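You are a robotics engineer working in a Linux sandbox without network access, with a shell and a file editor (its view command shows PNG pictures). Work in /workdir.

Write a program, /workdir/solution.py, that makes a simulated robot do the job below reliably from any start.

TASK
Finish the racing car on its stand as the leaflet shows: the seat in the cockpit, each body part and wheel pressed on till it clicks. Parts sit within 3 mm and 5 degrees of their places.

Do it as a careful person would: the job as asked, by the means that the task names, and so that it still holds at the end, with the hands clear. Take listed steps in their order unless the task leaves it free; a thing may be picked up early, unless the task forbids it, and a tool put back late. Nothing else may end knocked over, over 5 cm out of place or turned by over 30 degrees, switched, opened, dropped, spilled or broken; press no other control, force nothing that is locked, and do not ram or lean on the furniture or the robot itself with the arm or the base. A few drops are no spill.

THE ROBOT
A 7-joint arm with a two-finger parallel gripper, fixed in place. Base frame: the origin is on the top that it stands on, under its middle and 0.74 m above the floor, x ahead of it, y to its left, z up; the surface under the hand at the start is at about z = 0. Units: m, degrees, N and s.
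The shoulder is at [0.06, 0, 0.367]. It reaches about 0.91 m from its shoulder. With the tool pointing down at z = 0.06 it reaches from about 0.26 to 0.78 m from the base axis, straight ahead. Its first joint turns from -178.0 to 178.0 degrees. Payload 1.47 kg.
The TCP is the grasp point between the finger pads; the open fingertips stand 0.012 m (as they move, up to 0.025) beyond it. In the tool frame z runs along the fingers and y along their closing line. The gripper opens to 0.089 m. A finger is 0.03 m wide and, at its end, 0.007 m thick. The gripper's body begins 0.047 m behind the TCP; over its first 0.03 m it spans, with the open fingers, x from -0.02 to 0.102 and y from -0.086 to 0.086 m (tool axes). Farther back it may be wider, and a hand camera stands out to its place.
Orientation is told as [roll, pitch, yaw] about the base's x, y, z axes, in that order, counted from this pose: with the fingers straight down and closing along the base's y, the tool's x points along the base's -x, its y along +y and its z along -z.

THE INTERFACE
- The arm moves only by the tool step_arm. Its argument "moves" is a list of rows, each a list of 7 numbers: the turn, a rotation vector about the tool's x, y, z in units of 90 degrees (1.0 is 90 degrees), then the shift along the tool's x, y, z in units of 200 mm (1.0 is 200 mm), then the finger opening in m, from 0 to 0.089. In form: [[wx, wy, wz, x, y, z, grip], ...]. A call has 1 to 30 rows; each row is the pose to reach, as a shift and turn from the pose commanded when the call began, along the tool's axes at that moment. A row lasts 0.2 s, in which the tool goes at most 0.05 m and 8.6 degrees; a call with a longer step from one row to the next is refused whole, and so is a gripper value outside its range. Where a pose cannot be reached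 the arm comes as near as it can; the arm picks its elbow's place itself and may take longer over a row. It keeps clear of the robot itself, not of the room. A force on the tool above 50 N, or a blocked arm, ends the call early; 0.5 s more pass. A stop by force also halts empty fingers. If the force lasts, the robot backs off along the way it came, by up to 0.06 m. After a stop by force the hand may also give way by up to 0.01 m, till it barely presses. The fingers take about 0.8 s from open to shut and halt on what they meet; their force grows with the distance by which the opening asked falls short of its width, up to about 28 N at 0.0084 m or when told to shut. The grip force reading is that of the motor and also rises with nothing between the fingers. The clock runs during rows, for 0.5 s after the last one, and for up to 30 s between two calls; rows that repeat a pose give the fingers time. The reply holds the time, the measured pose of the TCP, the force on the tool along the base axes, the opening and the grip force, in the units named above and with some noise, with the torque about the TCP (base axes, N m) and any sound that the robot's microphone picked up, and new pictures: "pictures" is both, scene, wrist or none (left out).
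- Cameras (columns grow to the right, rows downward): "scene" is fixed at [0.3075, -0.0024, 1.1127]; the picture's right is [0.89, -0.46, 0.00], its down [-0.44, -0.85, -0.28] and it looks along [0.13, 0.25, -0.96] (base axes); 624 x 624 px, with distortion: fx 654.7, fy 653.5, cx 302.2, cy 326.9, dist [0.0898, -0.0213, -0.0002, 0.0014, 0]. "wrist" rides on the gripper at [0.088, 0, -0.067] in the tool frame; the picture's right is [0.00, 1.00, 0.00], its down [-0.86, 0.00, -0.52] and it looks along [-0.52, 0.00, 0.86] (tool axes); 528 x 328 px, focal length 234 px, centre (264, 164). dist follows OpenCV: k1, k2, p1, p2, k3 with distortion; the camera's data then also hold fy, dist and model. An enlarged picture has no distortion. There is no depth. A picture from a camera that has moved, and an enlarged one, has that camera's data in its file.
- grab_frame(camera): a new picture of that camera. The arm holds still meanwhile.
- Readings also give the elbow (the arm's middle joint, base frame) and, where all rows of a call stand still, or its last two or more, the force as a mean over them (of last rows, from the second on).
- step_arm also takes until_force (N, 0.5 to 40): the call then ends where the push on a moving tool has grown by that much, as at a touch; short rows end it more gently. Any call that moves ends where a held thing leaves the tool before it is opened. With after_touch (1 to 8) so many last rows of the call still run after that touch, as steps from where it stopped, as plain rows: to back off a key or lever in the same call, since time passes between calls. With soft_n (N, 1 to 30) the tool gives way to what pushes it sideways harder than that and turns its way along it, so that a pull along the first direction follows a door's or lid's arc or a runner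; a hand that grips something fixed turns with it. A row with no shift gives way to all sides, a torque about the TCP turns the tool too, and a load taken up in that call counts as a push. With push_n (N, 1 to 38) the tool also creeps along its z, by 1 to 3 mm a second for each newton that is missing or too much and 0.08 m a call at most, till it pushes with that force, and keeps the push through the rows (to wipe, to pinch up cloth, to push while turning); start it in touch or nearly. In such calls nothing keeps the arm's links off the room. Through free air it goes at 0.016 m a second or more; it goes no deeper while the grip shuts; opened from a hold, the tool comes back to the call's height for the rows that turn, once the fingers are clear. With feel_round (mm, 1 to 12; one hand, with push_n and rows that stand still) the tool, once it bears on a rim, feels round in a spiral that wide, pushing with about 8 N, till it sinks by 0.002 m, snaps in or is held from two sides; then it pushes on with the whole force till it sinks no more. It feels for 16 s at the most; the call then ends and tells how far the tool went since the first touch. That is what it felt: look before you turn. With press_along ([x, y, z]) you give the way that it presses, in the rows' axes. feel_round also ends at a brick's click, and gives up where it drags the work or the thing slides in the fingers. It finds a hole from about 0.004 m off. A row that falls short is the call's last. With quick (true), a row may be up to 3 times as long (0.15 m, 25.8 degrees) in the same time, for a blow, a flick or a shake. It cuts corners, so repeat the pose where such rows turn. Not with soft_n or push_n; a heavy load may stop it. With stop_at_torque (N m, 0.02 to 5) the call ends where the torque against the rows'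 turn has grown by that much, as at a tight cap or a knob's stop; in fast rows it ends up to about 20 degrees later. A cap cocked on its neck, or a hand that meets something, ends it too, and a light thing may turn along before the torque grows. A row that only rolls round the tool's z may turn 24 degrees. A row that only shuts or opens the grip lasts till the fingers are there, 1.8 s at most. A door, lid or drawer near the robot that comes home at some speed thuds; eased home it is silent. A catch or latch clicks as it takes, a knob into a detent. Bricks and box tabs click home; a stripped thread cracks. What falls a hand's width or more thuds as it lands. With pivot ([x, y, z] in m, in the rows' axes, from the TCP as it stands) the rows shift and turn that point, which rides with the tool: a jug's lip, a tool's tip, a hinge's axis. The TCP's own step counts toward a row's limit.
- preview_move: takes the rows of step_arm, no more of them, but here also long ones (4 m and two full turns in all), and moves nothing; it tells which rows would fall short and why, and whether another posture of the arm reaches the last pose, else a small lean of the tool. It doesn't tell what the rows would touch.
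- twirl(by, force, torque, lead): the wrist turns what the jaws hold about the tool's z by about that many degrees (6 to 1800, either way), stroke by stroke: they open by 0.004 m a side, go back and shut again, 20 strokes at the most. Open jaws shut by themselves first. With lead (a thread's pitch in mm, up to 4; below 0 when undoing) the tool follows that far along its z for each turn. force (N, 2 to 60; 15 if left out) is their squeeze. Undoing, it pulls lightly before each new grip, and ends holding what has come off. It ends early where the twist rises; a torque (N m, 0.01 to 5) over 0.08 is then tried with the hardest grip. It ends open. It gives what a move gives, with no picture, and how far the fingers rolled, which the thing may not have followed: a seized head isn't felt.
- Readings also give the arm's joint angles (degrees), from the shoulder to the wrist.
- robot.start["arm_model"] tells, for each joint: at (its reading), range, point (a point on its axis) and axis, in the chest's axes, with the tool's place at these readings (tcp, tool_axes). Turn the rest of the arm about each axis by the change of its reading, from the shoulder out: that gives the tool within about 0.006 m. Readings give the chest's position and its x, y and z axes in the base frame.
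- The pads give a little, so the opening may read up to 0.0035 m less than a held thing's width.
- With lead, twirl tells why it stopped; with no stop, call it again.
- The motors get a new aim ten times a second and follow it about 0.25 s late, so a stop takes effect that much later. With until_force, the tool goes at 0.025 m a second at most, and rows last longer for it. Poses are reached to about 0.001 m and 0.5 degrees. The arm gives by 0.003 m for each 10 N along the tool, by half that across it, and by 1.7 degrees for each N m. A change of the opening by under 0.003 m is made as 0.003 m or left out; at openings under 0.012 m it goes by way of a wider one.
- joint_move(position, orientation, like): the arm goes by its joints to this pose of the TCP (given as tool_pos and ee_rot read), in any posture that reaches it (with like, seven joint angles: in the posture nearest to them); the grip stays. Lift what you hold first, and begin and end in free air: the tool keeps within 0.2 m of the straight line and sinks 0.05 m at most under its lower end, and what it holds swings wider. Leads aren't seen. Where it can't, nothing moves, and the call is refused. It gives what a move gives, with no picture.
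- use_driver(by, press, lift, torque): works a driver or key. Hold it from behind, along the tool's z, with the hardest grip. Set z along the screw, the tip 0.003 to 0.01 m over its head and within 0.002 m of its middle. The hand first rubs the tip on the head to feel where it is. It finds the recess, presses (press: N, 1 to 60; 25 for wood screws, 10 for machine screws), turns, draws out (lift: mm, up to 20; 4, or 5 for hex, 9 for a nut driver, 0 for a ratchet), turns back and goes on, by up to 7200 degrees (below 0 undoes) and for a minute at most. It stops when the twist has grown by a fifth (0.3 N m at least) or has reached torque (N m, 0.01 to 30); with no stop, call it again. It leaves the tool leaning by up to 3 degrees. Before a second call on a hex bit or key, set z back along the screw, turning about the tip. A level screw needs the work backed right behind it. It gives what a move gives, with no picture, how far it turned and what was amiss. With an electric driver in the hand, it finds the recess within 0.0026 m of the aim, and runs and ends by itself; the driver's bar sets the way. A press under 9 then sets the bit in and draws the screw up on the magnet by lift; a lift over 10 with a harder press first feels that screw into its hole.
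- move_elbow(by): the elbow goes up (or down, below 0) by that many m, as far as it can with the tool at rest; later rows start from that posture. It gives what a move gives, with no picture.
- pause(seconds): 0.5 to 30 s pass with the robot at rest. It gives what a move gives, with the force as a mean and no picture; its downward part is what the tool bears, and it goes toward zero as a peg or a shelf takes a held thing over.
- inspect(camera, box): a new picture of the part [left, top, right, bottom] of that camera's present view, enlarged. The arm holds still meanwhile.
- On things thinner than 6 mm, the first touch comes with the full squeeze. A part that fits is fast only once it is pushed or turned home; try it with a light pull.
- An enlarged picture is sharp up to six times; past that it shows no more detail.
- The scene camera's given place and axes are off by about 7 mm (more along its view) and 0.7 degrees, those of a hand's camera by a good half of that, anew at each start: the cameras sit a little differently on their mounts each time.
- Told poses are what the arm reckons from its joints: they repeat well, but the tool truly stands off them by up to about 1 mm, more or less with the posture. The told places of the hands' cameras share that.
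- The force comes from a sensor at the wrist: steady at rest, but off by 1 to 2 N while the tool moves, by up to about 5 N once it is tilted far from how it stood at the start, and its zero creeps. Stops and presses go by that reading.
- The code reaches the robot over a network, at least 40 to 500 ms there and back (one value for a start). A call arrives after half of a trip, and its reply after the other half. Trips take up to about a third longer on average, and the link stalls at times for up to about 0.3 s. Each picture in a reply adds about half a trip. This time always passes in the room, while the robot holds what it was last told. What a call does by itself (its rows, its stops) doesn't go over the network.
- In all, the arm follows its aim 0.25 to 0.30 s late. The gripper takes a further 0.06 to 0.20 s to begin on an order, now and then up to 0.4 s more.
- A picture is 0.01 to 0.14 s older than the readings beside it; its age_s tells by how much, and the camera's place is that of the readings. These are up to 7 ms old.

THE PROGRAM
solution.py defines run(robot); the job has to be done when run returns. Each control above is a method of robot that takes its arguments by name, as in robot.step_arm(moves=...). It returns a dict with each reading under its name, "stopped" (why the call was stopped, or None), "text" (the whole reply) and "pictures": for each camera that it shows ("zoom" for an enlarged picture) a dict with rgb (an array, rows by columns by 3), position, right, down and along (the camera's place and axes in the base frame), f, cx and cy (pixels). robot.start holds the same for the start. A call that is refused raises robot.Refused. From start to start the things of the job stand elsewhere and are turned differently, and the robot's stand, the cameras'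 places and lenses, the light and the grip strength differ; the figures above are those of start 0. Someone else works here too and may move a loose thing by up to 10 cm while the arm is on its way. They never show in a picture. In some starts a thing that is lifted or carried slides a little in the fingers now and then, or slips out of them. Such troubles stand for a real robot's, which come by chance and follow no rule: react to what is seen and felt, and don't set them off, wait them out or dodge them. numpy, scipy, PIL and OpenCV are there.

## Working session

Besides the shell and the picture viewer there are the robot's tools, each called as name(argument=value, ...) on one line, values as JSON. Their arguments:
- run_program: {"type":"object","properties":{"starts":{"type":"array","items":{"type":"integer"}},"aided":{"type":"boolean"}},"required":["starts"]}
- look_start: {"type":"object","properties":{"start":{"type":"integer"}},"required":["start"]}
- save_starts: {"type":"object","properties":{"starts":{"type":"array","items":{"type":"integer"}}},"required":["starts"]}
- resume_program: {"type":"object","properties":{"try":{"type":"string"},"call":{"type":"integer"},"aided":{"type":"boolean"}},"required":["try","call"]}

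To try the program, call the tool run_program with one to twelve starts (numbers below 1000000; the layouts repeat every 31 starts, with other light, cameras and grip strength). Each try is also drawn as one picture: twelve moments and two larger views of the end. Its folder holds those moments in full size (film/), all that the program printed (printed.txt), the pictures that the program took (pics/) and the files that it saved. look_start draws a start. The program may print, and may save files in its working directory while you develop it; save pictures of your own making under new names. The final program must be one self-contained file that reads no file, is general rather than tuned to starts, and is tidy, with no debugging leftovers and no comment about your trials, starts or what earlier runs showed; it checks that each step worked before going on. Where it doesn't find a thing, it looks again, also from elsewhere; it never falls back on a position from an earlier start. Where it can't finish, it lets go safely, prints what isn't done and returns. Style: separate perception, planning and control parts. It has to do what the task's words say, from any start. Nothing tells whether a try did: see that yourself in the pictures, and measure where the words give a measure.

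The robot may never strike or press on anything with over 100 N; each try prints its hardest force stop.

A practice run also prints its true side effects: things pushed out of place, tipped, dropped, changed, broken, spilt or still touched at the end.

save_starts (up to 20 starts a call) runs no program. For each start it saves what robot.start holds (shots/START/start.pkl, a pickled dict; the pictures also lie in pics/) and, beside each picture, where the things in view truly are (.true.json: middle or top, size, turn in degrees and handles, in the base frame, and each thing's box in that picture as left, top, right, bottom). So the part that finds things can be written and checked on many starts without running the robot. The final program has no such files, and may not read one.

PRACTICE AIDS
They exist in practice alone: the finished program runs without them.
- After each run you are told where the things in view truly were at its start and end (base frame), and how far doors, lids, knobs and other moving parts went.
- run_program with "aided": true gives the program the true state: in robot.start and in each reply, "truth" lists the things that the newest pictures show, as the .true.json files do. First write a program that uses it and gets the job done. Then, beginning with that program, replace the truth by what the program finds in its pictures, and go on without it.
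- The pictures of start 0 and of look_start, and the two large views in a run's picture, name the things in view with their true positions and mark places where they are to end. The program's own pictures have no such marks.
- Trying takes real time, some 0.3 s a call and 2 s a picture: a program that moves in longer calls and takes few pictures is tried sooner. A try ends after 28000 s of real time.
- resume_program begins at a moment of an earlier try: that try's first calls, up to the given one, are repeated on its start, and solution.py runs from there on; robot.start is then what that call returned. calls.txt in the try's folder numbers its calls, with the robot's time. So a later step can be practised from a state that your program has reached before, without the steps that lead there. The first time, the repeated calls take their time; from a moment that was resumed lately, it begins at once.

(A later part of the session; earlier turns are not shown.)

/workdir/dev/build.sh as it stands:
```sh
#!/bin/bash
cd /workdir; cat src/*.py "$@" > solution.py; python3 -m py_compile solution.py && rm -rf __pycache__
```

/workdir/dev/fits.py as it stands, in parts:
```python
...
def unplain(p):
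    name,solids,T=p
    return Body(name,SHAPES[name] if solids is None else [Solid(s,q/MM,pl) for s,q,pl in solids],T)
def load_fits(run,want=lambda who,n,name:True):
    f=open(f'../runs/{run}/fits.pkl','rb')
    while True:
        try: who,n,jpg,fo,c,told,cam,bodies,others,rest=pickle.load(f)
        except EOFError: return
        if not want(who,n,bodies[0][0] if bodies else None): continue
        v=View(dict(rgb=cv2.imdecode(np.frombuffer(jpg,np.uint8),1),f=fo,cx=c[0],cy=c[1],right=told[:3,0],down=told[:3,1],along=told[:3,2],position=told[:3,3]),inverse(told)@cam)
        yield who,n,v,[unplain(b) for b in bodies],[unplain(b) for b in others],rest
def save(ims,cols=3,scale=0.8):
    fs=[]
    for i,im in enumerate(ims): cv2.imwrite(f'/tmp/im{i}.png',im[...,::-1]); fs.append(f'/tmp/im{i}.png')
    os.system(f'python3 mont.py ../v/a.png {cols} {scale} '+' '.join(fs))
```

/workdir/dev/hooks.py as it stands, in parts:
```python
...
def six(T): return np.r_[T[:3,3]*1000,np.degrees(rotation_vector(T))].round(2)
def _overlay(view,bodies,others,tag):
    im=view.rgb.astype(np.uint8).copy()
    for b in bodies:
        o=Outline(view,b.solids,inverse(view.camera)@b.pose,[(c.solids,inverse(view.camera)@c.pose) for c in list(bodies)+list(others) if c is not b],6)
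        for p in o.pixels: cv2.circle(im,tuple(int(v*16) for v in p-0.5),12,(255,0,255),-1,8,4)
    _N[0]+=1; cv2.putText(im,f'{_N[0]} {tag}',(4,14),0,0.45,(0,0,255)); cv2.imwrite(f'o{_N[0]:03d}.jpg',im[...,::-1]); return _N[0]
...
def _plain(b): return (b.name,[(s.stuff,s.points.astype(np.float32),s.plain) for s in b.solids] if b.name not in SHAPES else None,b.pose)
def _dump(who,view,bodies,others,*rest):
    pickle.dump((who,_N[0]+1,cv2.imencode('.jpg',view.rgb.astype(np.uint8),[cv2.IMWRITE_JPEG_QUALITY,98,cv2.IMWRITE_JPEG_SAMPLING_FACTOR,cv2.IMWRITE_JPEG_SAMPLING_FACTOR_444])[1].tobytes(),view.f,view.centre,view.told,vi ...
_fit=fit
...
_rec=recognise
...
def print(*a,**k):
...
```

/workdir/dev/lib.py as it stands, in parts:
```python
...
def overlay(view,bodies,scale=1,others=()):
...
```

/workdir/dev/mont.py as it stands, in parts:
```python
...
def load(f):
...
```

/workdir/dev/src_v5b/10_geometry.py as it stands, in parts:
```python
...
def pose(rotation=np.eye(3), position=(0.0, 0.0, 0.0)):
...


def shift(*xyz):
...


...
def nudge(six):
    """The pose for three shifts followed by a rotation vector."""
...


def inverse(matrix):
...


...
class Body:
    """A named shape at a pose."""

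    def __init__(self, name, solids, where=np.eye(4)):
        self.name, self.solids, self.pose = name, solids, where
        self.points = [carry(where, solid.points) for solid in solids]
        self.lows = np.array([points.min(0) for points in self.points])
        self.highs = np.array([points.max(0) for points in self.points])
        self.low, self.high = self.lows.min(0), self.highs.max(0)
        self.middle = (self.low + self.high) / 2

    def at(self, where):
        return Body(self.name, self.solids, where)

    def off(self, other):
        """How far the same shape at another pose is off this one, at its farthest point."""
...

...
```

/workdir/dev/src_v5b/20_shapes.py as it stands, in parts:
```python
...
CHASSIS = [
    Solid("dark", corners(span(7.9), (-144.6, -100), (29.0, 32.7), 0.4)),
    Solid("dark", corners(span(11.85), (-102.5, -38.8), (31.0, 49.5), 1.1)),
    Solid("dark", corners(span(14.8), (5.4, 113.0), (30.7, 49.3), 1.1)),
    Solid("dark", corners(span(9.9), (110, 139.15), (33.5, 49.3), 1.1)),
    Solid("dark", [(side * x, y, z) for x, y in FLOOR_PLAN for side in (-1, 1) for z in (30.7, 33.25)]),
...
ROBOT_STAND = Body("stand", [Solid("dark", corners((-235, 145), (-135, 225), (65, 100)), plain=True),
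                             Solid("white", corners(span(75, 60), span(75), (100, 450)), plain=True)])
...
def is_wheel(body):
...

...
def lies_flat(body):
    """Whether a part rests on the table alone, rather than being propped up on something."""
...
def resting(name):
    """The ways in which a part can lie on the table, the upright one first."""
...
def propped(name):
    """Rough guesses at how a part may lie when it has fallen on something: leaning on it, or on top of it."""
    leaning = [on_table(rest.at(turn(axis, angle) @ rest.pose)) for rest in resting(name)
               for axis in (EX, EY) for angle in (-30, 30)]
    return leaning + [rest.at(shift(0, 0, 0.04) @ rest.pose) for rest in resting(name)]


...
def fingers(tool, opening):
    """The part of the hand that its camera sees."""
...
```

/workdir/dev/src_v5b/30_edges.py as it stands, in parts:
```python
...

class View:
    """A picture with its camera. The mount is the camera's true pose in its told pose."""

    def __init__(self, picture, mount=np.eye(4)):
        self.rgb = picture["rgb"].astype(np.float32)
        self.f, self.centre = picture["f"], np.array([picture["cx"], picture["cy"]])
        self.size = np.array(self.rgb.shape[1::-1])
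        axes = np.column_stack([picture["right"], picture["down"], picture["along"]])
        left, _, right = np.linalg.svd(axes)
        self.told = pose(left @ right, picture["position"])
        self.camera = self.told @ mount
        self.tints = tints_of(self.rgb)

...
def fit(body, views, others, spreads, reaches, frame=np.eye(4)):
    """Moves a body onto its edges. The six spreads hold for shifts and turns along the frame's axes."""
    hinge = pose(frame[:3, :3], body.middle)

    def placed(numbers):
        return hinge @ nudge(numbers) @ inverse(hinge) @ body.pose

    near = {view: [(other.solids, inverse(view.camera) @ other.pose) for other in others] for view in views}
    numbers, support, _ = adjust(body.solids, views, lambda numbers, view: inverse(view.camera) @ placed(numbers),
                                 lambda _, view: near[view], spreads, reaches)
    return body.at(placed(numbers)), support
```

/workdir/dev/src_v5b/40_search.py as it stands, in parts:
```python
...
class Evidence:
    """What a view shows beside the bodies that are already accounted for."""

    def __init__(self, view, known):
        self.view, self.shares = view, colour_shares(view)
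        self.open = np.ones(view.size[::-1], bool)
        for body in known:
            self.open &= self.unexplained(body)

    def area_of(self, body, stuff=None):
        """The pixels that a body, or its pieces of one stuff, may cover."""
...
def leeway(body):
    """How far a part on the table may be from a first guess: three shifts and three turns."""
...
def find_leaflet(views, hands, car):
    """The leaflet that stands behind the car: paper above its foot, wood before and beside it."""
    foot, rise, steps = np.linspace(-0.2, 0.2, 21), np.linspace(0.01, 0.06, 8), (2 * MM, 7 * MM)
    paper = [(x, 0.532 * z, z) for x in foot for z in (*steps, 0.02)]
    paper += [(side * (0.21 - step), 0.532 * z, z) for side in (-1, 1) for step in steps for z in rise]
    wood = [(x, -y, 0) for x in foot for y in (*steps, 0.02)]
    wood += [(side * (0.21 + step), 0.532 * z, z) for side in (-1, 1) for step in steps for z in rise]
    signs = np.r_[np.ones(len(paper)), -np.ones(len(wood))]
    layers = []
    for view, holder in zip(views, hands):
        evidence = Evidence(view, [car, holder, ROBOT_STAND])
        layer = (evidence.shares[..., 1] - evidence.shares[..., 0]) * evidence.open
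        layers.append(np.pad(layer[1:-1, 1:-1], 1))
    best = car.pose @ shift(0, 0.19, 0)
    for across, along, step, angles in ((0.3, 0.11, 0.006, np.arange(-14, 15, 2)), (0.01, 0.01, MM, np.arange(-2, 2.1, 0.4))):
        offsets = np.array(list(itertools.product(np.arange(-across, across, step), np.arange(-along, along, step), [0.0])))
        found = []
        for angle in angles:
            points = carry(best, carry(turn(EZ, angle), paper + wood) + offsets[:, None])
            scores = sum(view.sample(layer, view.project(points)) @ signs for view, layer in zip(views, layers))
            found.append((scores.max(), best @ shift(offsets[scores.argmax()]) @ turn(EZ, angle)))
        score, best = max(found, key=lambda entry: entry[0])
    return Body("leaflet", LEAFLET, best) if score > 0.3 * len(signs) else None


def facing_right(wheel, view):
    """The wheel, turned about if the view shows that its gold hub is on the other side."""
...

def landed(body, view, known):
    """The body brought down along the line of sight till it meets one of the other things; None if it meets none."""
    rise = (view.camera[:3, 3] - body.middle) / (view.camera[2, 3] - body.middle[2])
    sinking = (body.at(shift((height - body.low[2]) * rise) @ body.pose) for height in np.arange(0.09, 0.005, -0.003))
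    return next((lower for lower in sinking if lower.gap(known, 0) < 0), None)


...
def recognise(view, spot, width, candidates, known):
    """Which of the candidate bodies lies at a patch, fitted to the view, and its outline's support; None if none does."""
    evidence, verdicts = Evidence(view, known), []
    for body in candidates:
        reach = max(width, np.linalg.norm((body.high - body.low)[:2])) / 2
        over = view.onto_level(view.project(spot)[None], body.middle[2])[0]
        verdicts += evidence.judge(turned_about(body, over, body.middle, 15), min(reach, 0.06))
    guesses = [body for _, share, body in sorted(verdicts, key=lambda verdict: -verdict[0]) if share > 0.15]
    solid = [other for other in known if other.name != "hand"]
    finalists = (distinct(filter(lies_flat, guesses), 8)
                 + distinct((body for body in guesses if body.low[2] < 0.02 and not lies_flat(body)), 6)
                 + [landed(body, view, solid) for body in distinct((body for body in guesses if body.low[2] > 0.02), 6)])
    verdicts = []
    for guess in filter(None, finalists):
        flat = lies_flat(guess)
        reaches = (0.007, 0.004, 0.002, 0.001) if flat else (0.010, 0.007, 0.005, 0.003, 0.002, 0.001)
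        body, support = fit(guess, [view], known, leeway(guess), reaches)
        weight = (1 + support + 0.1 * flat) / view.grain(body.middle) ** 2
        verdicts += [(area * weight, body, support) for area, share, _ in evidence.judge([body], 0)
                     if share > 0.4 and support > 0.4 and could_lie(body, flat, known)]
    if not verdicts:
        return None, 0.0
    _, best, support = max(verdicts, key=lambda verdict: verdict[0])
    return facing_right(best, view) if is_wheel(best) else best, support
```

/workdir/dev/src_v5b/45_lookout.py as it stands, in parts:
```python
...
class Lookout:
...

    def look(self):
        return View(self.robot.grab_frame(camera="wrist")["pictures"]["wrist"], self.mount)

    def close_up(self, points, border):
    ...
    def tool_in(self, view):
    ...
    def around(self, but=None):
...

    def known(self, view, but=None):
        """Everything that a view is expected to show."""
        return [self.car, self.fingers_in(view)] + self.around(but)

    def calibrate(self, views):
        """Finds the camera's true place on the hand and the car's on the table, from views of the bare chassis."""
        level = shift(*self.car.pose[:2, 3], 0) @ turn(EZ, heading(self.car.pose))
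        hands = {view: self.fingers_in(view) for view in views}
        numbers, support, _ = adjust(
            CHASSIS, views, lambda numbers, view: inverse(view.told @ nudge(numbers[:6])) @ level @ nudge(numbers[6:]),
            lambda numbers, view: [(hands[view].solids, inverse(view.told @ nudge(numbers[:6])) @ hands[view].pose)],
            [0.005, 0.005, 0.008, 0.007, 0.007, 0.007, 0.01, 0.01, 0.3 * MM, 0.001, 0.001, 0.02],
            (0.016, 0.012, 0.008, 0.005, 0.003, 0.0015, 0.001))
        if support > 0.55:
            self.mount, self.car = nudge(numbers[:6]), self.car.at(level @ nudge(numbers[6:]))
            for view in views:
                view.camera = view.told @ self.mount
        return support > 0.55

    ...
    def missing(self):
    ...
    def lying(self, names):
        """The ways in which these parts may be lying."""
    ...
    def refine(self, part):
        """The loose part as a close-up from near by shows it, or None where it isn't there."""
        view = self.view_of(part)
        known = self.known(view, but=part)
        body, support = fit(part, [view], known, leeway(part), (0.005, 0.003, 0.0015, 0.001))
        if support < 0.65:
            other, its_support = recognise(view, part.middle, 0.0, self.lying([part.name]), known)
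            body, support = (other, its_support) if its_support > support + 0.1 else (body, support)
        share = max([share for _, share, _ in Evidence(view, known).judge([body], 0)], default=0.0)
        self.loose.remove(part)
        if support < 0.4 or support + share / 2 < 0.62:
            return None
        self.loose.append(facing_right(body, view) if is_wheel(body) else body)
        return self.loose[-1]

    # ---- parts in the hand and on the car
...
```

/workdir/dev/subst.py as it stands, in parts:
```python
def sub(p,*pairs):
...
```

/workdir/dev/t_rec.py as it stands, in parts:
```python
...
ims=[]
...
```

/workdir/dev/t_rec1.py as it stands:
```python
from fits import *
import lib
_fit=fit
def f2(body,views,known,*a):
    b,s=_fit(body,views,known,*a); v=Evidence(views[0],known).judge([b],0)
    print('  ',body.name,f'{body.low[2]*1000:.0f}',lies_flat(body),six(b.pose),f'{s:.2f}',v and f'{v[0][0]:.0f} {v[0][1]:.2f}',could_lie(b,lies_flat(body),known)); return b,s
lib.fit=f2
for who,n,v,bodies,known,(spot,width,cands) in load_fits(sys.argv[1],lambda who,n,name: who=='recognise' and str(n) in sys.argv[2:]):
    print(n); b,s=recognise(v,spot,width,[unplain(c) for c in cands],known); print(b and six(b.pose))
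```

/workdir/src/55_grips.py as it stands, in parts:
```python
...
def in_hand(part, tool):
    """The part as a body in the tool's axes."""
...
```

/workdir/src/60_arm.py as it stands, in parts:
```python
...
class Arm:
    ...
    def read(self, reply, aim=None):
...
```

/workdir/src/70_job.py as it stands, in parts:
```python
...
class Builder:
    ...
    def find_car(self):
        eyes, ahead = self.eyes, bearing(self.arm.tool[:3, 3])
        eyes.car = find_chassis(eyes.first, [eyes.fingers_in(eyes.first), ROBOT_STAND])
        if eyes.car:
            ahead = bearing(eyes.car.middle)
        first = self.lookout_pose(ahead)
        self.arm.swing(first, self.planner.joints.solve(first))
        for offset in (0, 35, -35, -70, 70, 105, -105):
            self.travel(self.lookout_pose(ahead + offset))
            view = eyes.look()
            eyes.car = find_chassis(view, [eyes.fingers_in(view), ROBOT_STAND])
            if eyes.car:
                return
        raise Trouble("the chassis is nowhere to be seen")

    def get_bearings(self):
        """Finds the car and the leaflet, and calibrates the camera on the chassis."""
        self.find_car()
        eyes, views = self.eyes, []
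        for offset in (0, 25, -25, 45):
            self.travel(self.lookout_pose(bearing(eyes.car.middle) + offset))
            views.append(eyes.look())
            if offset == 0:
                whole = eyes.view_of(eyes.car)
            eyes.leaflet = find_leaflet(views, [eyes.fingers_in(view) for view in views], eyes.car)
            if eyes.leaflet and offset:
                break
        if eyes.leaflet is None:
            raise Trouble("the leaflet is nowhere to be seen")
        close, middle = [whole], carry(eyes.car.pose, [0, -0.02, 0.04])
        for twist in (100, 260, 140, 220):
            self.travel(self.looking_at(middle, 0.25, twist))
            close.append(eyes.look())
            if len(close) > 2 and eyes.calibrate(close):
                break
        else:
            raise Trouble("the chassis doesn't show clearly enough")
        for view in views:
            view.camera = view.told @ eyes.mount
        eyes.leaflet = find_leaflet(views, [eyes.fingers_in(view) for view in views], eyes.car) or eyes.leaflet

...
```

```bash
cd /workdir; grep -n "fingers_in\|tool_in\|\.known(\|View(\|recognise(\|find_leaflet(\|find_chassis(\|\.around(" src/*.py dev/hooks.py dev/fits.py dev/t_rec.py dev/t_false.py dev/t_rec1.py dev/e7.py dev/e6.py | cut -c1-220; cat dev/t_rec.py
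```

```text
src/40_search.py:147:def find_chassis(view, known):
src/40_search.py:165:def find_leaflet(views, hands, car):
src/40_search.py:224:def recognise(view, spot, width, candidates, known):
src/45_lookout.py:20:        self.first = View(robot.start["pictures"]["wrist"])
src/45_lookout.py:29:        return View(self.robot.grab_frame(camera="wrist")["pictures"]["wrist"], self.mount)
src/45_lookout.py:39:        return View(self.robot.inspect(camera="wrist", box=box)["pictures"]["zoom"], self.mount)
src/45_lookout.py:44:    def tool_in(self, view):
src/45_lookout.py:47:    def fingers_in(self, view):
src/45_lookout.py:48:        return fingers(self.tool_in(view), self.arm.opening)
src/45_lookout.py:55:        return self.around(but) + self.cradles
src/45_lookout.py:59:        return [self.car, self.fingers_in(view)] + self.around(but)
src/45_lookout.py:64:        hands = {view: self.fingers_in(view) for view in views}
src/45_lookout.py:94:        patches = Evidence(view, self.known(view)).patches(ANY_STUFF, 0.015, 150, 12000)
src/45_lookout.py:104:        evidence = Evidence(view, self.known(view, but=body))
src/45_lookout.py:125:            left = [(patch, size) for patch, size in Evidence(close, self.known(close)).patches(ANY_STUFF, 0.015, 120, 12000)
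src/45_lookout.py:129:            body, _ = recognise(close, *max(left, key=lambda patch: patch[1]), self.lying(self.missing()), self.known(close))
src/45_lookout.py:142:        known = self.known(view, but=part)
src/45_lookout.py:145:            other, its_support = recognise(view, part.middle, 0.0, self.lying([part.name]), known)
src/45_lookout.py:158:        tool = self.tool_in(view)
src/45_lookout.py:159:        body, support = fit(load.at(tool @ load.pose), [view], self.known(view), spreads,
src/45_lookout.py:182:        car, support = fit(self.car, [view], [self.fingers_in(view), part] + self.around(), CAR_LEEWAY, (0.002, 0.001, 0.001))
src/45_lookout.py:192:        body, support = fit(expected, [view], [self.fingers_in(view), car] + self.around(), spreads + [0.03] * 3,
src/70_job.py:78:        eyes.car = find_chassis(eyes.first, [eyes.fingers_in(eyes.first), ROBOT_STAND])
src/70_job.py:86:            eyes.car = find_chassis(view, [eyes.fingers_in(view), ROBOT_STAND])
src/70_job.py:100:            eyes.leaflet = find_leaflet(views, [eyes.fingers_in(view) for view in views], eyes.car)
src/70_job.py:115:        eyes.leaflet = find_leaflet(views, [eyes.fingers_in(view) for view in views], eyes.car) or eyes.leaflet
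dev/hooks.py:34:def recognise(view,spot,width,resting,known):
dev/hooks.py:65:_wrap(Lookout,'load_in',lambda s,r,v,l: r is l or log('  slid',r and six(r.pose@inverse(l.pose)),r and _overlay(v,[r.at(s.tool_in(v)@r.pose)],s.known(v),'slid')))
dev/fits.py:12:        v=View(dict(rgb=cv2.imdecode(np.frombuffer(jpg,np.uint8),1),f=fo,cx=c[0],cy=c[1],right=told[:3,0],down=told[:3,1],along=told[:3,2],position=told[:3,3]),inverse(told)@cam)
dev/t_rec.py:6:        t0=time.time(); b,s=recognise(v,spot,width,[unplain(c) for c in cands],known); old=bodies[0] if bodies else None
dev/t_rec1.py:9:    print(n); b,s=recognise(v,spot,width,[unplain(c) for c in cands],known); print(b and six(b.pose))
from fits import *
ims=[]
for run in sys.argv[1:]:
    for who,n,v,bodies,known,(spot,width,cands) in load_fits(run,lambda who,n,name: who=='recognise'):
        if len(cands)<10: continue
        t0=time.time(); b,s=recognise(v,spot,width,[unplain(c) for c in cands],known); old=bodies[0] if bodies else None
        if (b is None)!=(old is None) or (b and (b.name!=old.name or b.off(old)>0.003)) or (b and not lies_flat(b)):
            print(run,n,old and (old.name,six(old.pose)),'->',b and (b.name,six(b.pose),round(s,2),lies_flat(b)),f'{time.time()-t0:.1f}s',flush=True); ims.append(overlay(v,[b] if b else [],others=known))
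if ims: save(ims[:16],4,0.75)
```

```bash
cd /workdir; python3 - <<'E'
exec(open('dev/subst.py').read())
sub('src/30_edges.py',
('''class View:
    """A picture with its camera. The mount is the camera's true pose in its told pose."""

    def __init__(self, picture, mount=np.eye(4)):
''','''def told_pose(picture):
    left, _, right = np.linalg.svd(np.column_stack([picture["right"], picture["down"], picture["along"]]))
    return pose(left @ right, picture["position"])


class View:
    """A picture from the hand's camera, with the fingers that stand before it.

    The camera is told to sit at a pose on the tool; the mount is its true pose in that told pose."""

    def __init__(self, picture, on_tool, mount, opening):
'''),
('''        axes = np.column_stack([picture["right"], picture["down"], picture["along"]])
        left, _, right = np.linalg.svd(axes)
        self.told = pose(left @ right, picture["position"])
        self.camera = self.told @ mount
''','''        self.told = told_pose(picture)
        self.camera, self.tool = self.told @ mount, self.told @ inverse(on_tool)
        self.fingers = fingers(self.tool, opening)
'''),
('''    near = {view: [(other.solids, inverse(view.camera) @ other.pose) for other in others] for view in views}
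''','''    near = {view: [(other.solids, inverse(view.camera) @ other.pose) for other in [view.fingers, *others]]
            for view in views}
'''))
sub('src/10_geometry.py',
('''    """A named shape at a pose."""

    def __init__(self, name, solids, where=np.eye(4)):
        self.name, self.solids, self.pose = name, solids, where
''','''    """A named shape at a pose, with the views in which it has been seen there."""

    def __init__(self, name, solids, where=np.eye(4)):
        self.name, self.solids, self.pose, self.seen_in = name, solids, where, []
'''))
sub('src/40_search.py',
('''    """What a view shows beside the bodies that are already accounted for."""
''','''    """What a view shows beside the fingers and the bodies that are already accounted for."""
'''),
('''        for body in known:
            self.open &=''','''        for body in [view.fingers, *known]:
            self.open &='''),
('''def find_chassis(view, known):
    """The bare chassis, found from the teal cockpit in its dark frame, or None."""
    evidence, bare = Evidence(view, known), Body("chassis", CHASSIS)
''','''def find_chassis(view):
    """The bare chassis, found from the teal cockpit in its dark frame, or None."""
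    known = [ROBOT_STAND]
    evidence, bare = Evidence(view, known), Body("chassis", CHASSIS)
'''),
('def find_leaflet(views, hands, car):','def find_leaflet(views, car):'),
('''    for view, holder in zip(views, hands):
        evidence = Evidence(view, [car, holder, ROBOT_STAND])
''','''    for view in views:
        evidence = Evidence(view, [car, ROBOT_STAND])
'''),
('''def recognise(view, spot, width, candidates, known):
    """Which of the candidate bodies lies at a patch, fitted to the view, and its outline's support; None if none does."""
    evidence, verdicts = Evidence(view, known), []
''','''def recognise(views, spot, width, candidates, known):
    """Which of the candidates lies at a patch of the first view, fitted to them all, or None; and its outline's support."""
    view, verdicts = views[0], []
    evidence = Evidence(view, known)
'''),
('''    solid = [other for other in known if other.name != "hand"]
''',''),
('landed(body, view, solid)','landed(body, view, known)'),
('body, support = fit(guess, [view], known, leeway(guess), reaches)','body, support = fit(guess, views, known, leeway(guess), reaches)'),
)
sub('src/45_lookout.py',
('''        self.first = View(robot.start["pictures"]["wrist"])
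        self.camera = inverse(arm.tool) @ self.first.told
        self.mount = np.eye(4)
''','''        self.camera, self.mount = inverse(arm.tool) @ told_pose(robot.start["pictures"]["wrist"]), np.eye(4)
        self.first = self.view_in(robot.start, "wrist")
'''),
('''    def look(self):
        return View(self.robot.grab_frame(camera="wrist")["pictures"]["wrist"], self.mount)
''','''    def view_in(self, reply, picture):
        return View(reply["pictures"][picture], self.camera, self.mount, self.arm.opening)

    def look(self):
        return self.view_in(self.robot.grab_frame(camera="wrist"), "wrist")
'''),
('View(self.robot.inspect(camera="wrist", box=box)["pictures"]["zoom"], self.mount)','self.view_in(self.robot.inspect(camera="wrist", box=box), "zoom")'),
('''    def tool_in(self, view):
        return view.told @ inverse(self.camera)

    def fingers_in(self, view):
        return fingers(self.tool_in(view), self.arm.opening)

''',''),
('''    def known(self, view, but=None):
        """Everything that a view is expected to show."""
        return [self.car, self.fingers_in(view)] + self.around(but)
''','''    def known(self, but=None):
        """Everything that a view is expected to show."""
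        return [self.car] + self.around(but)
'''),
('''        hands = {view: self.fingers_in(view) for view in views}
''',''),
('[(hands[view].solids, inverse(view.told @ nudge(numbers[:6])) @ hands[view].pose)]','[(view.fingers.solids, inverse(view.told @ nudge(numbers[:6])) @ view.tool)]'),
('Evidence(view, self.known(view))','Evidence(view, self.known())'),
('self.known(view, but=body)','self.known(but=body)'),
('Evidence(close, self.known(close))','Evidence(close, self.known())'),
('''            body, _ = recognise(close, *max(left, key=lambda patch: patch[1]), self.lying(self.missing()), self.known(close))
            if body is None:
                return
''','''            body, _ = recognise([close], *max(left, key=lambda patch: patch[1]), self.lying(self.missing()), self.known())
            if body is None:
                return
            body.seen_in = [close]
'''),
('''        """The loose part as a close-up from near by shows it, or None where it isn't there."""
        view = self.view_of(part)
        known = self.known(view, but=part)
        body, support = fit(part, [view], known, leeway(part), (0.005, 0.003, 0.0015, 0.001))
        if support < 0.65:
            other, its_support = recognise(view, part.middle, 0.0, self.lying([part.name]), known)
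''','''        """The loose part as a close-up from near by shows it, or None where it isn't there.

        One view doesn't tell how high a propped part lies, so for that the earlier ones count too."""
        view, known = self.view_of(part), self.known(but=part)
        views = [view] if lies_flat(part) else [view] + part.seen_in
        body, support = fit(part, views, known, leeway(part), (0.005, 0.003, 0.0015, 0.001))
        if support < 0.65:
            other, its_support = recognise(views, part.middle, 0.0, self.lying([part.name]), known)
'''),
('''        self.loose.append(facing_right(body, view) if is_wheel(body) else body)
        return self.loose[-1]
''','''        body = facing_right(body, view) if is_wheel(body) else body
        body.seen_in = [view] + part.seen_in[-2:]
        self.loose.append(body)
        return body
'''),
('''        tool = self.tool_in(view)
        body, support = fit(load.at(tool @ load.pose), [view], self.known(view), spreads,
                            (reach, reach / 2, 0.0015, 0.001), tool)
        return in_hand(body, tool), support
''','''        body, support = fit(load.at(view.tool @ load.pose), [view], self.known(), spreads,
                            (reach, reach / 2, 0.0015, 0.001), view.tool)
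        return in_hand(body, view.tool), support
'''),
('[self.fingers_in(view), part] + self.around()','[part] + self.around()'),
('[self.fingers_in(view), car] + self.around()','[car] + self.around()'),
)
sub('src/70_job.py',
('find_chassis(eyes.first, [eyes.fingers_in(eyes.first), ROBOT_STAND])','find_chassis(eyes.first)'),
('''            view = eyes.look()
            eyes.car = find_chassis(view, [eyes.fingers_in(view), ROBOT_STAND])
''','''            eyes.car = find_chassis(eyes.look())
'''),
('''            eyes.leaflet = find_leaflet(views, [eyes.fingers_in(view) for view in views], eyes.car)
''','''            eyes.leaflet = find_leaflet(views, eyes.car)
'''),
('find_leaflet(views, [eyes.fingers_in(view) for view in views], eyes.car) or','find_leaflet(views, eyes.car) or'))
sub('dev/hooks.py',
('''def recognise(view,spot,width,resting,known):
    b,sp=_rec(view,spot,width,resting,known);''','''def recognise(views,spot,width,resting,known):
    view=views[0]; b,sp=_rec(views,spot,width,resting,known);'''),
('[r.at(s.tool_in(v)@r.pose)],s.known(v)','[r.at(v.tool@r.pose)],s.known()'),
('[_plain(b) for b in others],rest)','[_plain(b) for b in list(others)+[view.fingers]],rest)'),
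('for c in list(bodies)+list(others) if c is not b]','for c in list(bodies)+list(others)+[view.fingers] if c is not b]'))
sub('dev/fits.py',
('''position=told[:3,3]),inverse(told)@cam)
        yield who,n,v,[unplain(b) for b in bodies],[unplain(b) for b in others],rest''','''position=told[:3,3]),np.eye(4),inverse(told)@cam,0.05)
        v.fingers=[unplain(b) for b in others if b[0]=='hand'][0]; v.tool=v.fingers.pose
        yield who,n,v,[unplain(b) for b in bodies],[unplain(b) for b in others if b[0]!='hand'],rest'''))
sub('dev/t_rec.py',('recognise(v,','recognise([v],')); sub('dev/t_rec1.py',('recognise(v,','recognise([v],'))
E
cd dev; cat > t_multi.py <<'E'
# t_multi.py RUN N0 N1 N2...: follow a part through these pictures as refine would
from fits import *
run,Ns=sys.argv[1],list(map(int,sys.argv[2:])); F={n:(who,v,b,k,r) for who,n,v,b,k,r in load_fits(run,lambda who,n,name:n in Ns and who in('refine','recognise'))}
class L(Lookout):
    def __init__(s): pass
    def view_of(s,p): return s.v
    def known(s,but=None): return s.k
E_=L(); who,v,b,k,r=F[Ns[0]]; part=b[-1]; part.seen_in=[v]; E_.may_be_tipped={part.name}; ims=[overlay(v,[part],others=k)]
import lib
_fit=fit
def f2(body,views,known,*a):
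    b,s=_fit(body,views,known,*a)
    if sys._getframe(1).f_code.co_name=='refine' or os.environ.get('V'): print('     fit',len(views),six(inverse(k[0].pose)@b.pose),round(s,2))
    return b,s
lib.fit=f2
print(Ns[0],six(inverse(k[0].pose)@part.pose))
for n in Ns[1:]:
    who,E_.v,b,E_.k,r=F[n]; E_.loose=[part]; t0=time.time(); new=E_.refine(part)
    print(n,new and (six(inverse(k[0].pose)@new.pose),lies_flat(new),f'off {new.off(part)*1000:.1f}'),f'{time.time()-t0:.1f}s'); part=new or part; ims.append(overlay(E_.v,[part],others=E_.k))
save(ims,3,0.9)
E
timeout 200 python3 t_multi.py 047_start34 31 33 34 35 36; timeout 300 python3 t_multi.py 046_start1 19 21 22 23 24 26 32 34 37
```

```text
31 [ -52.1  -40.    16.9   34.2 -109.1   44.5]
     fit 2 [ -52.3  -40.1   16.6   33.8 -110.7   46.9] 0.98
33 (array([ -52.3,  -40.1,   16.6,   33.8, -110.7,   46.9]), False, 'off 1.8') 0.2s
     fit 3 [ -52.3  -40.    16.5   34.  -110.6   46.7] 0.93
34 (array([ -52.3,  -40. ,   16.5,   34. , -110.6,   46.7]), False, 'off 0.2') 0.1s
     fit 4 [ -52.4  -39.9   16.6   34.1 -110.7   46.8] 0.93
35 (array([ -52.4,  -39.9,   16.6,   34.1, -110.7,   46.8]), False, 'off 0.2') 0.1s
     fit 4 [ -52.4  -39.9   16.7   34.  -110.6   46.8] 0.94
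36 (array([ -52.4,  -39.9,   16.7,   34. , -110.6,   46.8]), False, 'off 0.1') 0.1s
19 [ -0.2 -13.7  61.5  -0.3   0.9  -0.7]
     fit 2 [ -0.5 -13.7  65.   -0.3   2.2  -1.2] 0.67
21 (array([ -0.5, -13.7,  65. ,  -0.3,   2.2,  -1.2]), np.False_, 'off 3.8') 0.1s
     fit 3 [ -0.6 -13.7  64.9  -0.7   2.6  -0.7] 0.62
22 (array([ -0.2,  -9.6,  68.1, 141.4,  -1. ,  -2.7]), np.False_, 'off 68.2') 2.3s
     fit 4 [ -0.1  -9.6  68.2 141.4  -1.1  -2.8] 0.68
23 (array([ -0.1,  -9.6,  68.2, 141.4,  -1.1,  -2.8]), np.False_, 'off 0.2') 0.1s
     fit 4 [ -0.1  -9.7  68.1 141.3  -0.6  -1.1] 0.61
24 (array([ -0.1,  -9.7,  68.1, 141.3,  -0.6,  -1.1]), np.False_, 'off 0.9') 2.6s
     fit 4 [ -0.3  -9.7  67.9 141.4   0.4   2.3] 0.58
26 (array([ -0.3,  -9.7,  67.9, 141.4,   0.4,   2.3]), np.False_, 'off 1.6') 2.5s
     fit 4 [ -0.3  -9.8  67.9 141.8  -0.3   2.4] 0.66
32 (array([ -0.3,  -9.8,  67.9, 141.8,  -0.3,   2.4]), np.False_, 'off 0.4') 0.1s
     fit 4 [ -0.3  -9.7  68.1 141.8  -0.5   1.6] 0.7
34 (array([ -0.3,  -9.7,  68.1, 141.8,  -0.5,   1.6]), np.False_, 'off 0.5') 0.1s
     fit 4 [ -0.2  -9.7  68.1 141.4   0.1  -1.1] 0.57
37 (array([ -0.3,  -6.8,  72.1,  -1.4, 162.1, -74.7]), np.False_, 'off 38.7') 2.6s
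```

```bash
cd /workdir; python3 - <<'E'
exec(open('dev/subst.py').read())
sub('src/20_shapes.py',
('''    return leaning + [rest.at(shift(0, 0, 0.04) @ rest.pose) for rest in resting(name)]
''','''    return leaning + [rest.at(shift(0, 0, 0.04) @ rest.pose) for rest in resting(name) + leaning]
'''))
sub('src/40_search.py',
('if body.low[2] > 0.02), 6)])','if body.low[2] > 0.02), 12)])'))
sub('src/45_lookout.py',
('''        if support < 0.65:
            other''','''        if support < (0.65 if lies_flat(part) else 0.8):
            other'''))
E
cd dev;  V=1 timeout 300 python3 t_multi.py 046_start1 19 21 ; timeout 300 python3 t_multi.py 046_start1 19 21 22 23 24 26 32 34 37
```

```text
19 [ -0.2 -13.7  61.5  -0.3   0.9  -0.7]
     fit 2 [ -0.5 -13.7  65.   -0.3   2.2  -1.2] 0.67
     fit 2 [ -2.3 -57.6  15.8 -89.9  -0.   -0. ] 0.0
     fit 2 [  -1.3  -37.5   -0.1    0.    -0.  -180. ] 0.0
     fit 2 [ -0.4 -58.3  17.   -0.  164.8  72.4] 0.0
     fit 2 [ -0.4 -32.   17.  132.5   0.    0. ] 0.0
     fit 2 [  -5.3  -39.7   -0.1    0.    -0.  -135. ] 0.0
     fit 2 [   3.4  -29.6    9.8  100.8   41.8 -100.8] 0.07
     fit 2 [  9.3 -52.3  15.8 -84.9 -35.2  35.2] 0.0
     fit 2 [-11.1 -52.3  15.8 -84.9  35.1 -35.2] 0.0
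     fit 2 [  1.8 -54.8  17.5 -82.9 -34.9 -11. ] 0.07
     fit 2 [ -2.  -55.7  18.2 -83.3  34.5  11.7] 0.0
     fit 2 [ -1.4 -24.3  17.1 102.5  -0.    0. ] 0.0
     fit 2 [ -1.4 -46.2  31.1  -0.  177.9  27.3] 0.0
     fit 2 [ -0.4 -52.1  13.2 -59.9  -0.    0. ] 0.0
     fit 2 [  -1.3  -28.1    7.4    0.    46.6 -173.9] 0.0
     fit 2 [ -0.1 -31.2  77.1  -0.5 171.3  55.2] 0.69
     fit 2 [ -0.3  -9.7  68.1 141.4  -1.4  -2.6] 0.74
     fit 2 [ -0.4 -17.8  66.9 -63.7   1.1  -0.2] 0.61
     fit 2 [   0.3  -13.8   56.5    4.2   -0.5 -178.4] 0.65
     fit 2 [   0.2  -27.2   68.5 -105.3   14.3    5.3] 0.55
     fit 2 [  -5.   -36.8   57.9  -31.9 -135.6  -87.5] 0.53
     fit 2 [  0.1 -23.7  71.3 -99.9  -2.2   0.1] 0.64
     fit 2 [  3.1 -36.7  58.5 -24.6 139.9  88.8] 0.53
     fit 2 [ 0.4 -9.9 47.2 38.2 -1.   2. ] 0.98
     fit 2 [  -3.6  -36.8   57.7  -37.7 -125.8  -78.1] 0.45
     fit 2 [  -0.   -22.3   84.1 -123.8    1.7    1. ] 0.85
     fit 2 [  4.5 -35.9  52.6 -35.3 117.3  94.4] 0.47
21 (array([ 0.4, -9.9, 47.2, 38.2, -1. ,  2. ]), np.False_, 'off 26.5') 3.8s
19 [ -0.2 -13.7  61.5  -0.3   0.9  -0.7]
     fit 2 [ -0.5 -13.7  65.   -0.3   2.2  -1.2] 0.67
21 (array([ 0.4, -9.9, 47.2, 38.2, -1. ,  2. ]), np.False_, 'off 26.5') 3.7s
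     fit 3 [ 0.1 -9.9 47.3 38.1 -0.6  1.1] 0.94
22 (array([ 0.1, -9.9, 47.3, 38.1, -0.6,  1.1]), np.False_, 'off 0.6') 0.1s
     fit 4 [-0.3 -9.9 47.5 38.   0.1 -0.6] 0.93
23 (array([-0.3, -9.9, 47.5, 38. ,  0.1, -0.6]), np.False_, 'off 1.1') 0.1s
     fit 4 [ 0.3 -9.9 47.3 38.3 -0.9  1.1] 0.95
24 (array([ 0.3, -9.9, 47.3, 38.3, -0.9,  1.1]), np.False_, 'off 1.2') 0.1s
     fit 4 [ 0.2 -9.9 47.5 37.7 -0.6  0.8] 0.97
26 (array([ 0.2, -9.9, 47.5, 37.7, -0.6,  0.8]), np.False_, 'off 0.5') 0.1s
     fit 4 [ 0.2 -9.9 47.5 37.7 -0.6  1. ] 0.98
32 (array([ 0.2, -9.9, 47.5, 37.7, -0.6,  1. ]), np.False_, 'off 0.1') 0.1s
     fit 4 [ 0.3 -9.9 47.5 37.8 -0.8  1.7] 0.95
34 (array([ 0.3, -9.9, 47.5, 37.8, -0.8,  1.7]), np.False_, 'off 0.3') 0.1s
     fit 4 [ 0.3 -9.9 47.7 37.7 -0.7  2.1] 0.93
37 (array([ 0.3, -9.9, 47.7, 37.7, -0.7,  2.1]), np.False_, 'off 0.2') 0.1s
```

View /workdir/v/a.png

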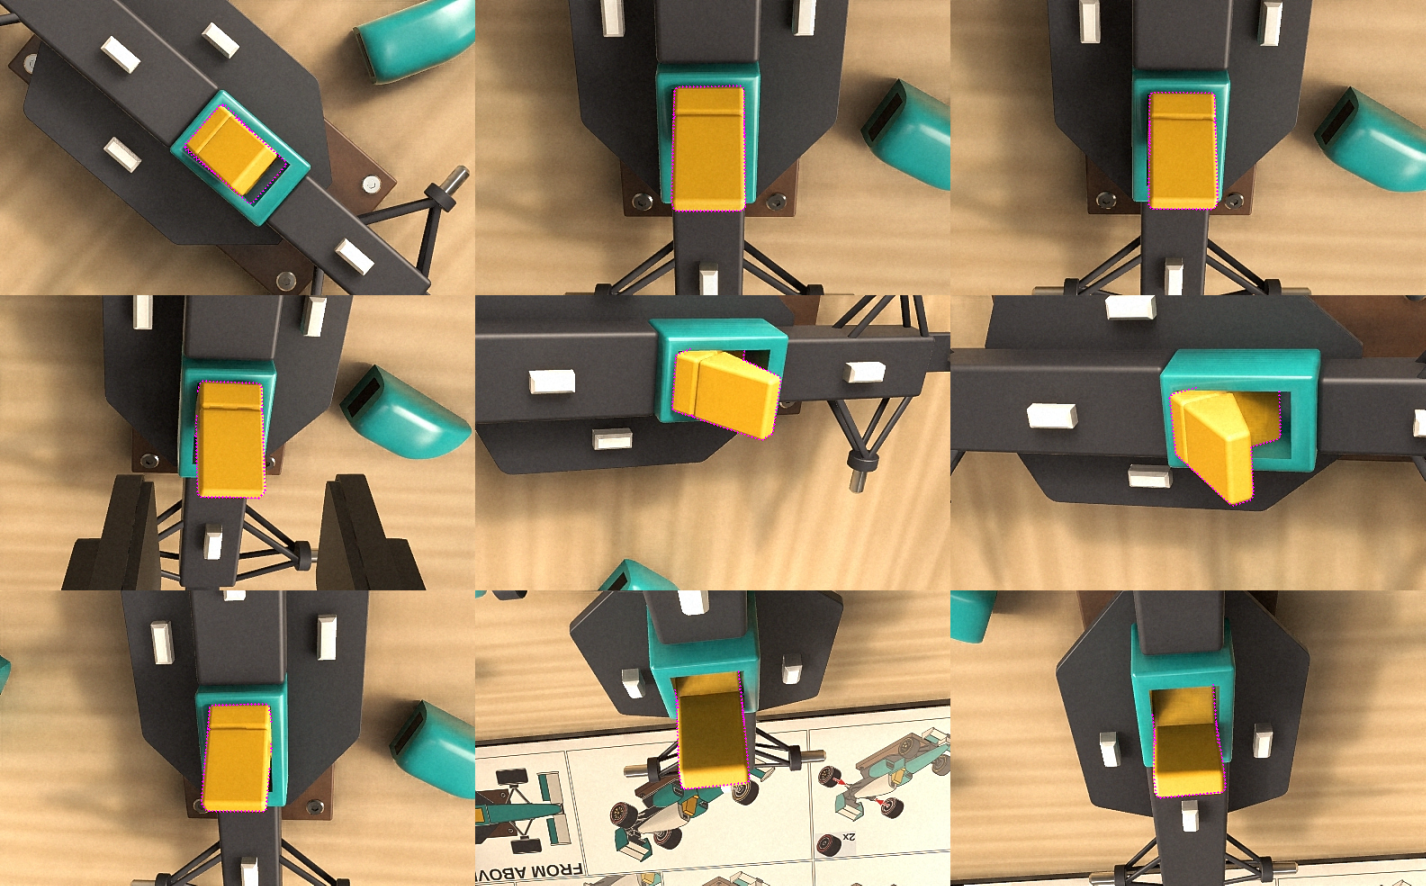

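```bash
cd /workdir; dev/build.sh dev/hooks.py dev/e7.py
```

```text
(no output)
```

run_program(starts=[1,7], aided=true)

```text
start 1: the program ran to its end; ended at 1365 s after 965 calls; force stops 0; side effects: none; picture: runs/048_start1/film.png
truly, at the start (base frame, m): racing seat middle [0.363, 0.058, 0.018], turned 165.0 degrees; front aerofoil middle [0.114, 0.524, 0.008], turned 120.0 degrees; nose cone middle [0.577, 0.252, 0.009], turned 10.0 degrees; left side pod middle [0.286, 0.301, 0.012], turned 142.0 degrees; right side pod middle [0.508, 0.271, 0.012], turned -119.0 degrees; engine cowl middle [0.513, 0.128, 0.018], turned -24.0 degrees; tail spoiler middle [0.744, 0.202, 0.021], turned 102.0 degrees; yellow-ringed slick tyre middle [0.256, 0.375, 0.024], turned 0.0 degrees; red-ringed slick tyre middle [0.18, 0.375, 0.024], turned 0.0 degrees; yellow-ringed slick tyre middle [0.584, 0.375, 0.024], turned 0.0 degrees; red-ringed slick tyre middle [0.66, 0.375, 0.024], turned 0.0 degrees
truly, at the end (base frame, m): racing seat middle [0.42, 0.299, 0.056], turned 0.0 degrees; front aerofoil middle [0.42, 0.183, 0.041], turned 0.0 degrees; nose cone middle [0.42, 0.225, 0.059], turned 0.0 degrees; left side pod middle [0.392, 0.333, 0.046], turned -1.0 degrees; right side pod middle [0.449, 0.333, 0.046], turned 0.0 degrees; engine cowl middle [0.42, 0.372, 0.068], turned 0.0 degrees; tail spoiler middle [0.42, 0.442, 0.071], turned 0.0 degrees; yellow-ringed slick tyre middle [0.37, 0.233, 0.05], turned -90.0 degrees; red-ringed slick tyre middle [0.371, 0.409, 0.05], turned -90.0 degrees; yellow-ringed slick tyre middle [0.471, 0.233, 0.05], turned -90.0 degrees; red-ringed slick tyre middle [0.47, 0.409, 0.05],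 turned 90.0 degrees; car leaflet middle [0.47, 0.586, 0.133], turned 0.0 degrees; gear spacer middle [-0.002, 0.285, 0.004], turned 0.0 degrees
seat | 3 >0/2 0 !been_moved 3 >0/3 3 >0/2 0
right side pod | 0
left side pod | 3 >0/5 0
engine cowl | 0p >0/0 0
front aerofoil | 0p >0/0 0
nose cone | 0p >0/5 0
tail spoiler | 4 >0/0 0
right front wheel | 1 >0/0 0
left front wheel | 1 >0/0 0
right rear wheel | 0
left rear wheel | 0

start 7: the program ran to its end; ended at 1803 s after 1112 calls; force stops 0; side effects: none; picture: runs/048_start7/film.png
truly, at the start (base frame, m): racing seat middle [0.696, 0.265, 0.018], turned 64.0 degrees; front aerofoil middle [0.239, 0.229, 0.008], turned 144.0 degrees; nose cone middle [0.497, 0.203, 0.009], turned 118.0 degrees; left side pod middle [0.305, 0.046, 0.012], turned -142.0 degrees; right side pod middle [0.71, 0.084, 0.012], turned 50.0 degrees; engine cowl middle [0.065, 0.332, 0.018], turned -26.0 degrees; tail spoiler middle [0.466, 0.297, 0.021], turned -97.0 degrees; yellow-ringed slick tyre middle [0.206, 0.325, 0.024], turned 0.0 degrees; red-ringed slick tyre middle [0.13, 0.325, 0.024], turned 0.0 degrees; yellow-ringed slick tyre middle [0.534, 0.325, 0.024], turned 0.0 degrees; red-ringed slick tyre middle [0.61, 0.325, 0.024], turned 0.0 degrees; car leaflet middle [0.348, 0.513, 0.133], turned 1.0 degrees
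truly, at the end (base frame, m): racing seat middle [0.37, 0.25, 0.056], turned 0.0 degrees; front aerofoil middle [0.37, 0.133, 0.041], turned 0.0 degrees; nose cone middle [0.37, 0.175, 0.059], turned 0.0 degrees; left side pod middle [0.342, 0.283, 0.046], turned 0.0 degrees; right side pod middle [0.399, 0.283, 0.046], turned -1.0 degrees; engine cowl middle [0.37, 0.322, 0.068], turned 0.0 degrees; tail spoiler middle [0.37, 0.392, 0.071], turned 0.0 degrees; yellow-ringed slick tyre middle [0.32, 0.183, 0.05], turned -90.0 degrees; red-ringed slick tyre middle [0.321, 0.359, 0.05], turned 90.0 degrees; yellow-ringed slick tyre middle [0.421, 0.183, 0.05], turned -90.0 degrees; red-ringed slick tyre middle [0.42, 0.359, 0.05], turned -90.0 degrees; car leaflet middle [0.348, 0.513, 0.133], turned 1.0 degrees
seat | 1p >1/3 1 !been_moved 1 >0/2 0
right side pod | 2 >4/1 4 >0/2 0
left side pod | 2 >3/1 3 >0/4 0
engine cowl | 0p >0/0 0
front aerofoil | 0p >0/0 0
nose cone | 1p !been_moved !there_is_no_good_approach 1p !missed_it 1p >1/0 1 >4/0 !it_slipped_out_of_the_fingers 0
tail spoiler | 5 >0/0 0
right front wheel | 1 >0/0 0
left front wheel | 1 >0/0 0
right rear wheel | 0
left rear wheel | 0
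```

```bash
cd /workdir; dev/build.sh dev/hooks.py dev/e6.py
```

```text
(no output)
```

run_program(starts=[13,14,3], aided=true)

```text
start 13: the program ran to its end; ended at 927 s after 627 calls; force stops 0; side effects: none; picture: runs/049_start13/film.png
truly, at the start (base frame, m): racing seat middle [0.454, -0.112, 0.018], turned -121.0 degrees; front aerofoil middle [0.251, -0.033, 0.008], turned -99.0 degrees; nose cone middle [0.832, -0.057, 0.009], turned 99.0 degrees; left side pod middle [0.45, 0.105, 0.012], turned -114.0 degrees; right side pod middle [0.428, -0.198, 0.012], turned 117.0 degrees; engine cowl middle [0.351, 0.048, 0.018], turned 97.0 degrees; tail spoiler middle [0.59, -0.326, 0.021], turned -142.0 degrees; yellow-ringed slick tyre middle [0.375, 0.155, 0.024], turned -45.0 degrees; red-ringed slick tyre middle [0.322, 0.208, 0.024], turned -45.0 degrees; yellow-ringed slick tyre middle [0.607, -0.077, 0.024], turned -45.0 degrees; red-ringed slick tyre middle [0.661, -0.131, 0.024], turned -45.0 degrees; car leaflet middle [0.642, 0.139, 0.133], turned -47.0 degrees
truly, at the end (base frame, m): racing seat middle [0.439, -0.014, 0.056], turned -45.0 degrees; front aerofoil middle [0.356, -0.097, 0.041], turned -45.0 degrees; nose cone middle [0.483, -0.048, 0.011], turned 9.0 degrees; left side pod middle [0.442, 0.03, 0.046], turned -45.0 degrees; right side pod middle [0.482, -0.011, 0.046], turned -45.0 degrees; engine cowl middle [0.49, 0.037, 0.068], turned -44.0 degrees; tail spoiler middle [0.59, -0.326, 0.021], turned -142.0 degrees; yellow-ringed slick tyre middle [0.375, 0.155, 0.024], turned -45.0 degrees; red-ringed slick tyre middle [0.322, 0.208, 0.024], turned -45.0 degrees; yellow-ringed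 slick tyre middle [0.608, -0.077, 0.024], turned -45.0 degrees; red-ringed slick tyre middle [0.661, -0.131, 0.024], turned -45.0 degrees; car leaflet middle [0.642, 0.139, 0.133], turned -47.0 degrees
flipped [  46.8   15.6  -15.8   94.1 -175.6  -70.9  145.7]
seat: INJECTED
right side pod: INJECTED
right side pod: it slipped out of the fingers
right side pod: it slipped out of the fingers
left side pod: INJECTED
engine cowl: INJECTED
front aerofoil: INJECTED
nose cone: INJECTED
nose cone: no grip is to be had
nose cone: no grip is to be had
nose cone: no grip is to be had
nose cone: no grip is to be had
nose cone: no grip is to be had
FAILED nose cone

start 14: the program ran to its end; ended at 773 s after 554 calls; force stops 0; side effects: none; picture: runs/049_start14/film.png
truly, at the start (base frame, m): racing seat middle [0.407, -0.389, 0.018], turned 3.0 degrees; nose cone middle [0.265, -0.619, 0.009], turned -31.0 degrees; left side pod middle [0.278, -0.436, 0.012], turned 132.0 degrees; right side pod middle [0.446, -0.532, 0.012], turned -73.0 degrees; engine cowl middle [0.224, -0.198, 0.018], turned 105.0 degrees; tail spoiler middle [0.308, -0.522, 0.021], turned 80.0 degrees; yellow-ringed slick tyre middle [0.375, -0.156, 0.024], turned -90.0 degrees; red-ringed slick tyre middle [0.375, -0.08, 0.024], turned -90.0 degrees; yellow-ringed slick tyre middle [0.375, -0.484, 0.024], turned -90.0 degrees; red-ringed slick tyre middle [0.375, -0.56, 0.024], turned -90.0 degrees; car leaflet middle [0.59, -0.298, 0.133], turned -90.0 degrees
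truly, at the end (base frame, m): racing seat middle [0.3, -0.32, 0.056], turned -90.0 degrees; front aerofoil middle [0.184, -0.32, 0.041], turned -90.0 degrees; nose cone middle [0.231, -0.371, 0.009], turned -86.0 degrees; left side pod middle [0.334, -0.291, 0.046], turned -90.0 degrees; right side pod middle [0.334, -0.348, 0.046], turned -90.0 degrees; engine cowl middle [0.373, -0.32, 0.068], turned -90.0 degrees; tail spoiler middle [0.308, -0.522, 0.021], turned 80.0 degrees; yellow-ringed slick tyre middle [0.375, -0.156, 0.024], turned -90.0 degrees; red-ringed slick tyre middle [0.375, -0.08, 0.024], turned -90.0 degrees; yellow-ringed slick tyre middle [0.375, -0.484, 0.024], turned -90.0 degrees; red-ringed slick tyre middle [0.375, -0.56, 0.024], turned -90.0 degrees; car leaflet middle [0.59, -0.298, 0.133], turned -90.0 degrees
flipped [ -70.9   15.9  -19.8   94.1 -174.4  -71.   144.7]
seat: INJECTED
right side pod: INJECTED
right side pod: it has been moved
left side pod: INJECTED
engine cowl: INJECTED
front aerofoil: INJECTED
nose cone: INJECTED
nose cone: no grip is to be had
nose cone: no grip is to be had
nose cone: no grip is to be had
nose cone: no grip is to be had
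nose cone: no grip is to be had
FAILED nose cone

start 3: the program ran to its end; ended at 1760 s after 1113 calls; force stops 0; side effects: none; picture: runs/049_start3/film.png
truly, at the start (base frame, m): racing seat middle [0.45, 0.298, 0.018], turned -29.0 degrees; front aerofoil middle [0.13, 0.279, 0.008], turned 94.0 degrees; nose cone middle [0.418, 0.401, 0.009], turned 25.0 degrees; left side pod middle [0.226, 0.27, 0.012], turned 155.0 degrees; right side pod middle [0.572, 0.081, 0.012], turned 53.0 degrees; engine cowl middle [0.228, 0.152, 0.018], turned -148.0 degrees; tail spoiler middle [0.629, 0.395, 0.021], turned 59.0 degrees; yellow-ringed slick tyre middle [0.156, 0.375, 0.024], turned 0.0 degrees; red-ringed slick tyre middle [0.08, 0.375, 0.024], turned 0.0 degrees; yellow-ringed slick tyre middle [0.484, 0.375, 0.024], turned 0.0 degrees; red-ringed slick tyre middle [0.56, 0.375, 0.024], turned 0.0 degrees
truly, at the end (base frame, m): racing seat middle [0.32, 0.3, 0.056], turned -1.0 degrees; front aerofoil middle [0.32, 0.183, 0.041], turned 0.0 degrees; nose cone middle [0.32, 0.225, 0.059], turned 0.0 degrees; left side pod middle [0.292, 0.333, 0.046], turned -1.0 degrees; right side pod middle [0.349, 0.333, 0.046], turned 0.0 degrees; engine cowl middle [0.32, 0.372, 0.068], turned 1.0 degrees; tail spoiler middle [0.32, 0.442, 0.071], turned 0.0 degrees; yellow-ringed slick tyre middle [0.27, 0.233, 0.05], turned 90.0 degrees; red-ringed slick tyre middle [0.271, 0.409, 0.05], turned 90.0 degrees; yellow-ringed slick tyre middle [0.371, 0.233, 0.05], turned -90.0 degrees; red-ringed slick tyre middle [0.37, 0.409, 0.05], turned 90.0 degrees; car leaflet middle [0.289, 0.582, 0.133], turned -1.0 degrees
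flipped [ 100.3   15.8  -19.1   94.2 -174.5  -70.9  144.8]
seat: INJECTED
seat: it slipped out of the fingers
right side pod: INJECTED
right side pod: it has been moved
left side pod: INJECTED
engine cowl: INJECTED
engine cowl: it has been moved
engine cowl: it has been moved
engine cowl: it slipped out of the fingers
front aerofoil: INJECTED
front aerofoil: it has shifted in the fingers
front aerofoil: it slipped out of the fingers
nose cone: INJECTED
tail spoiler: INJECTED
right front wheel: INJECTED
left front wheel: INJECTED
left front wheel: it slipped out of the fingers
right rear wheel: INJECTED
left rear wheel: INJECTED
```

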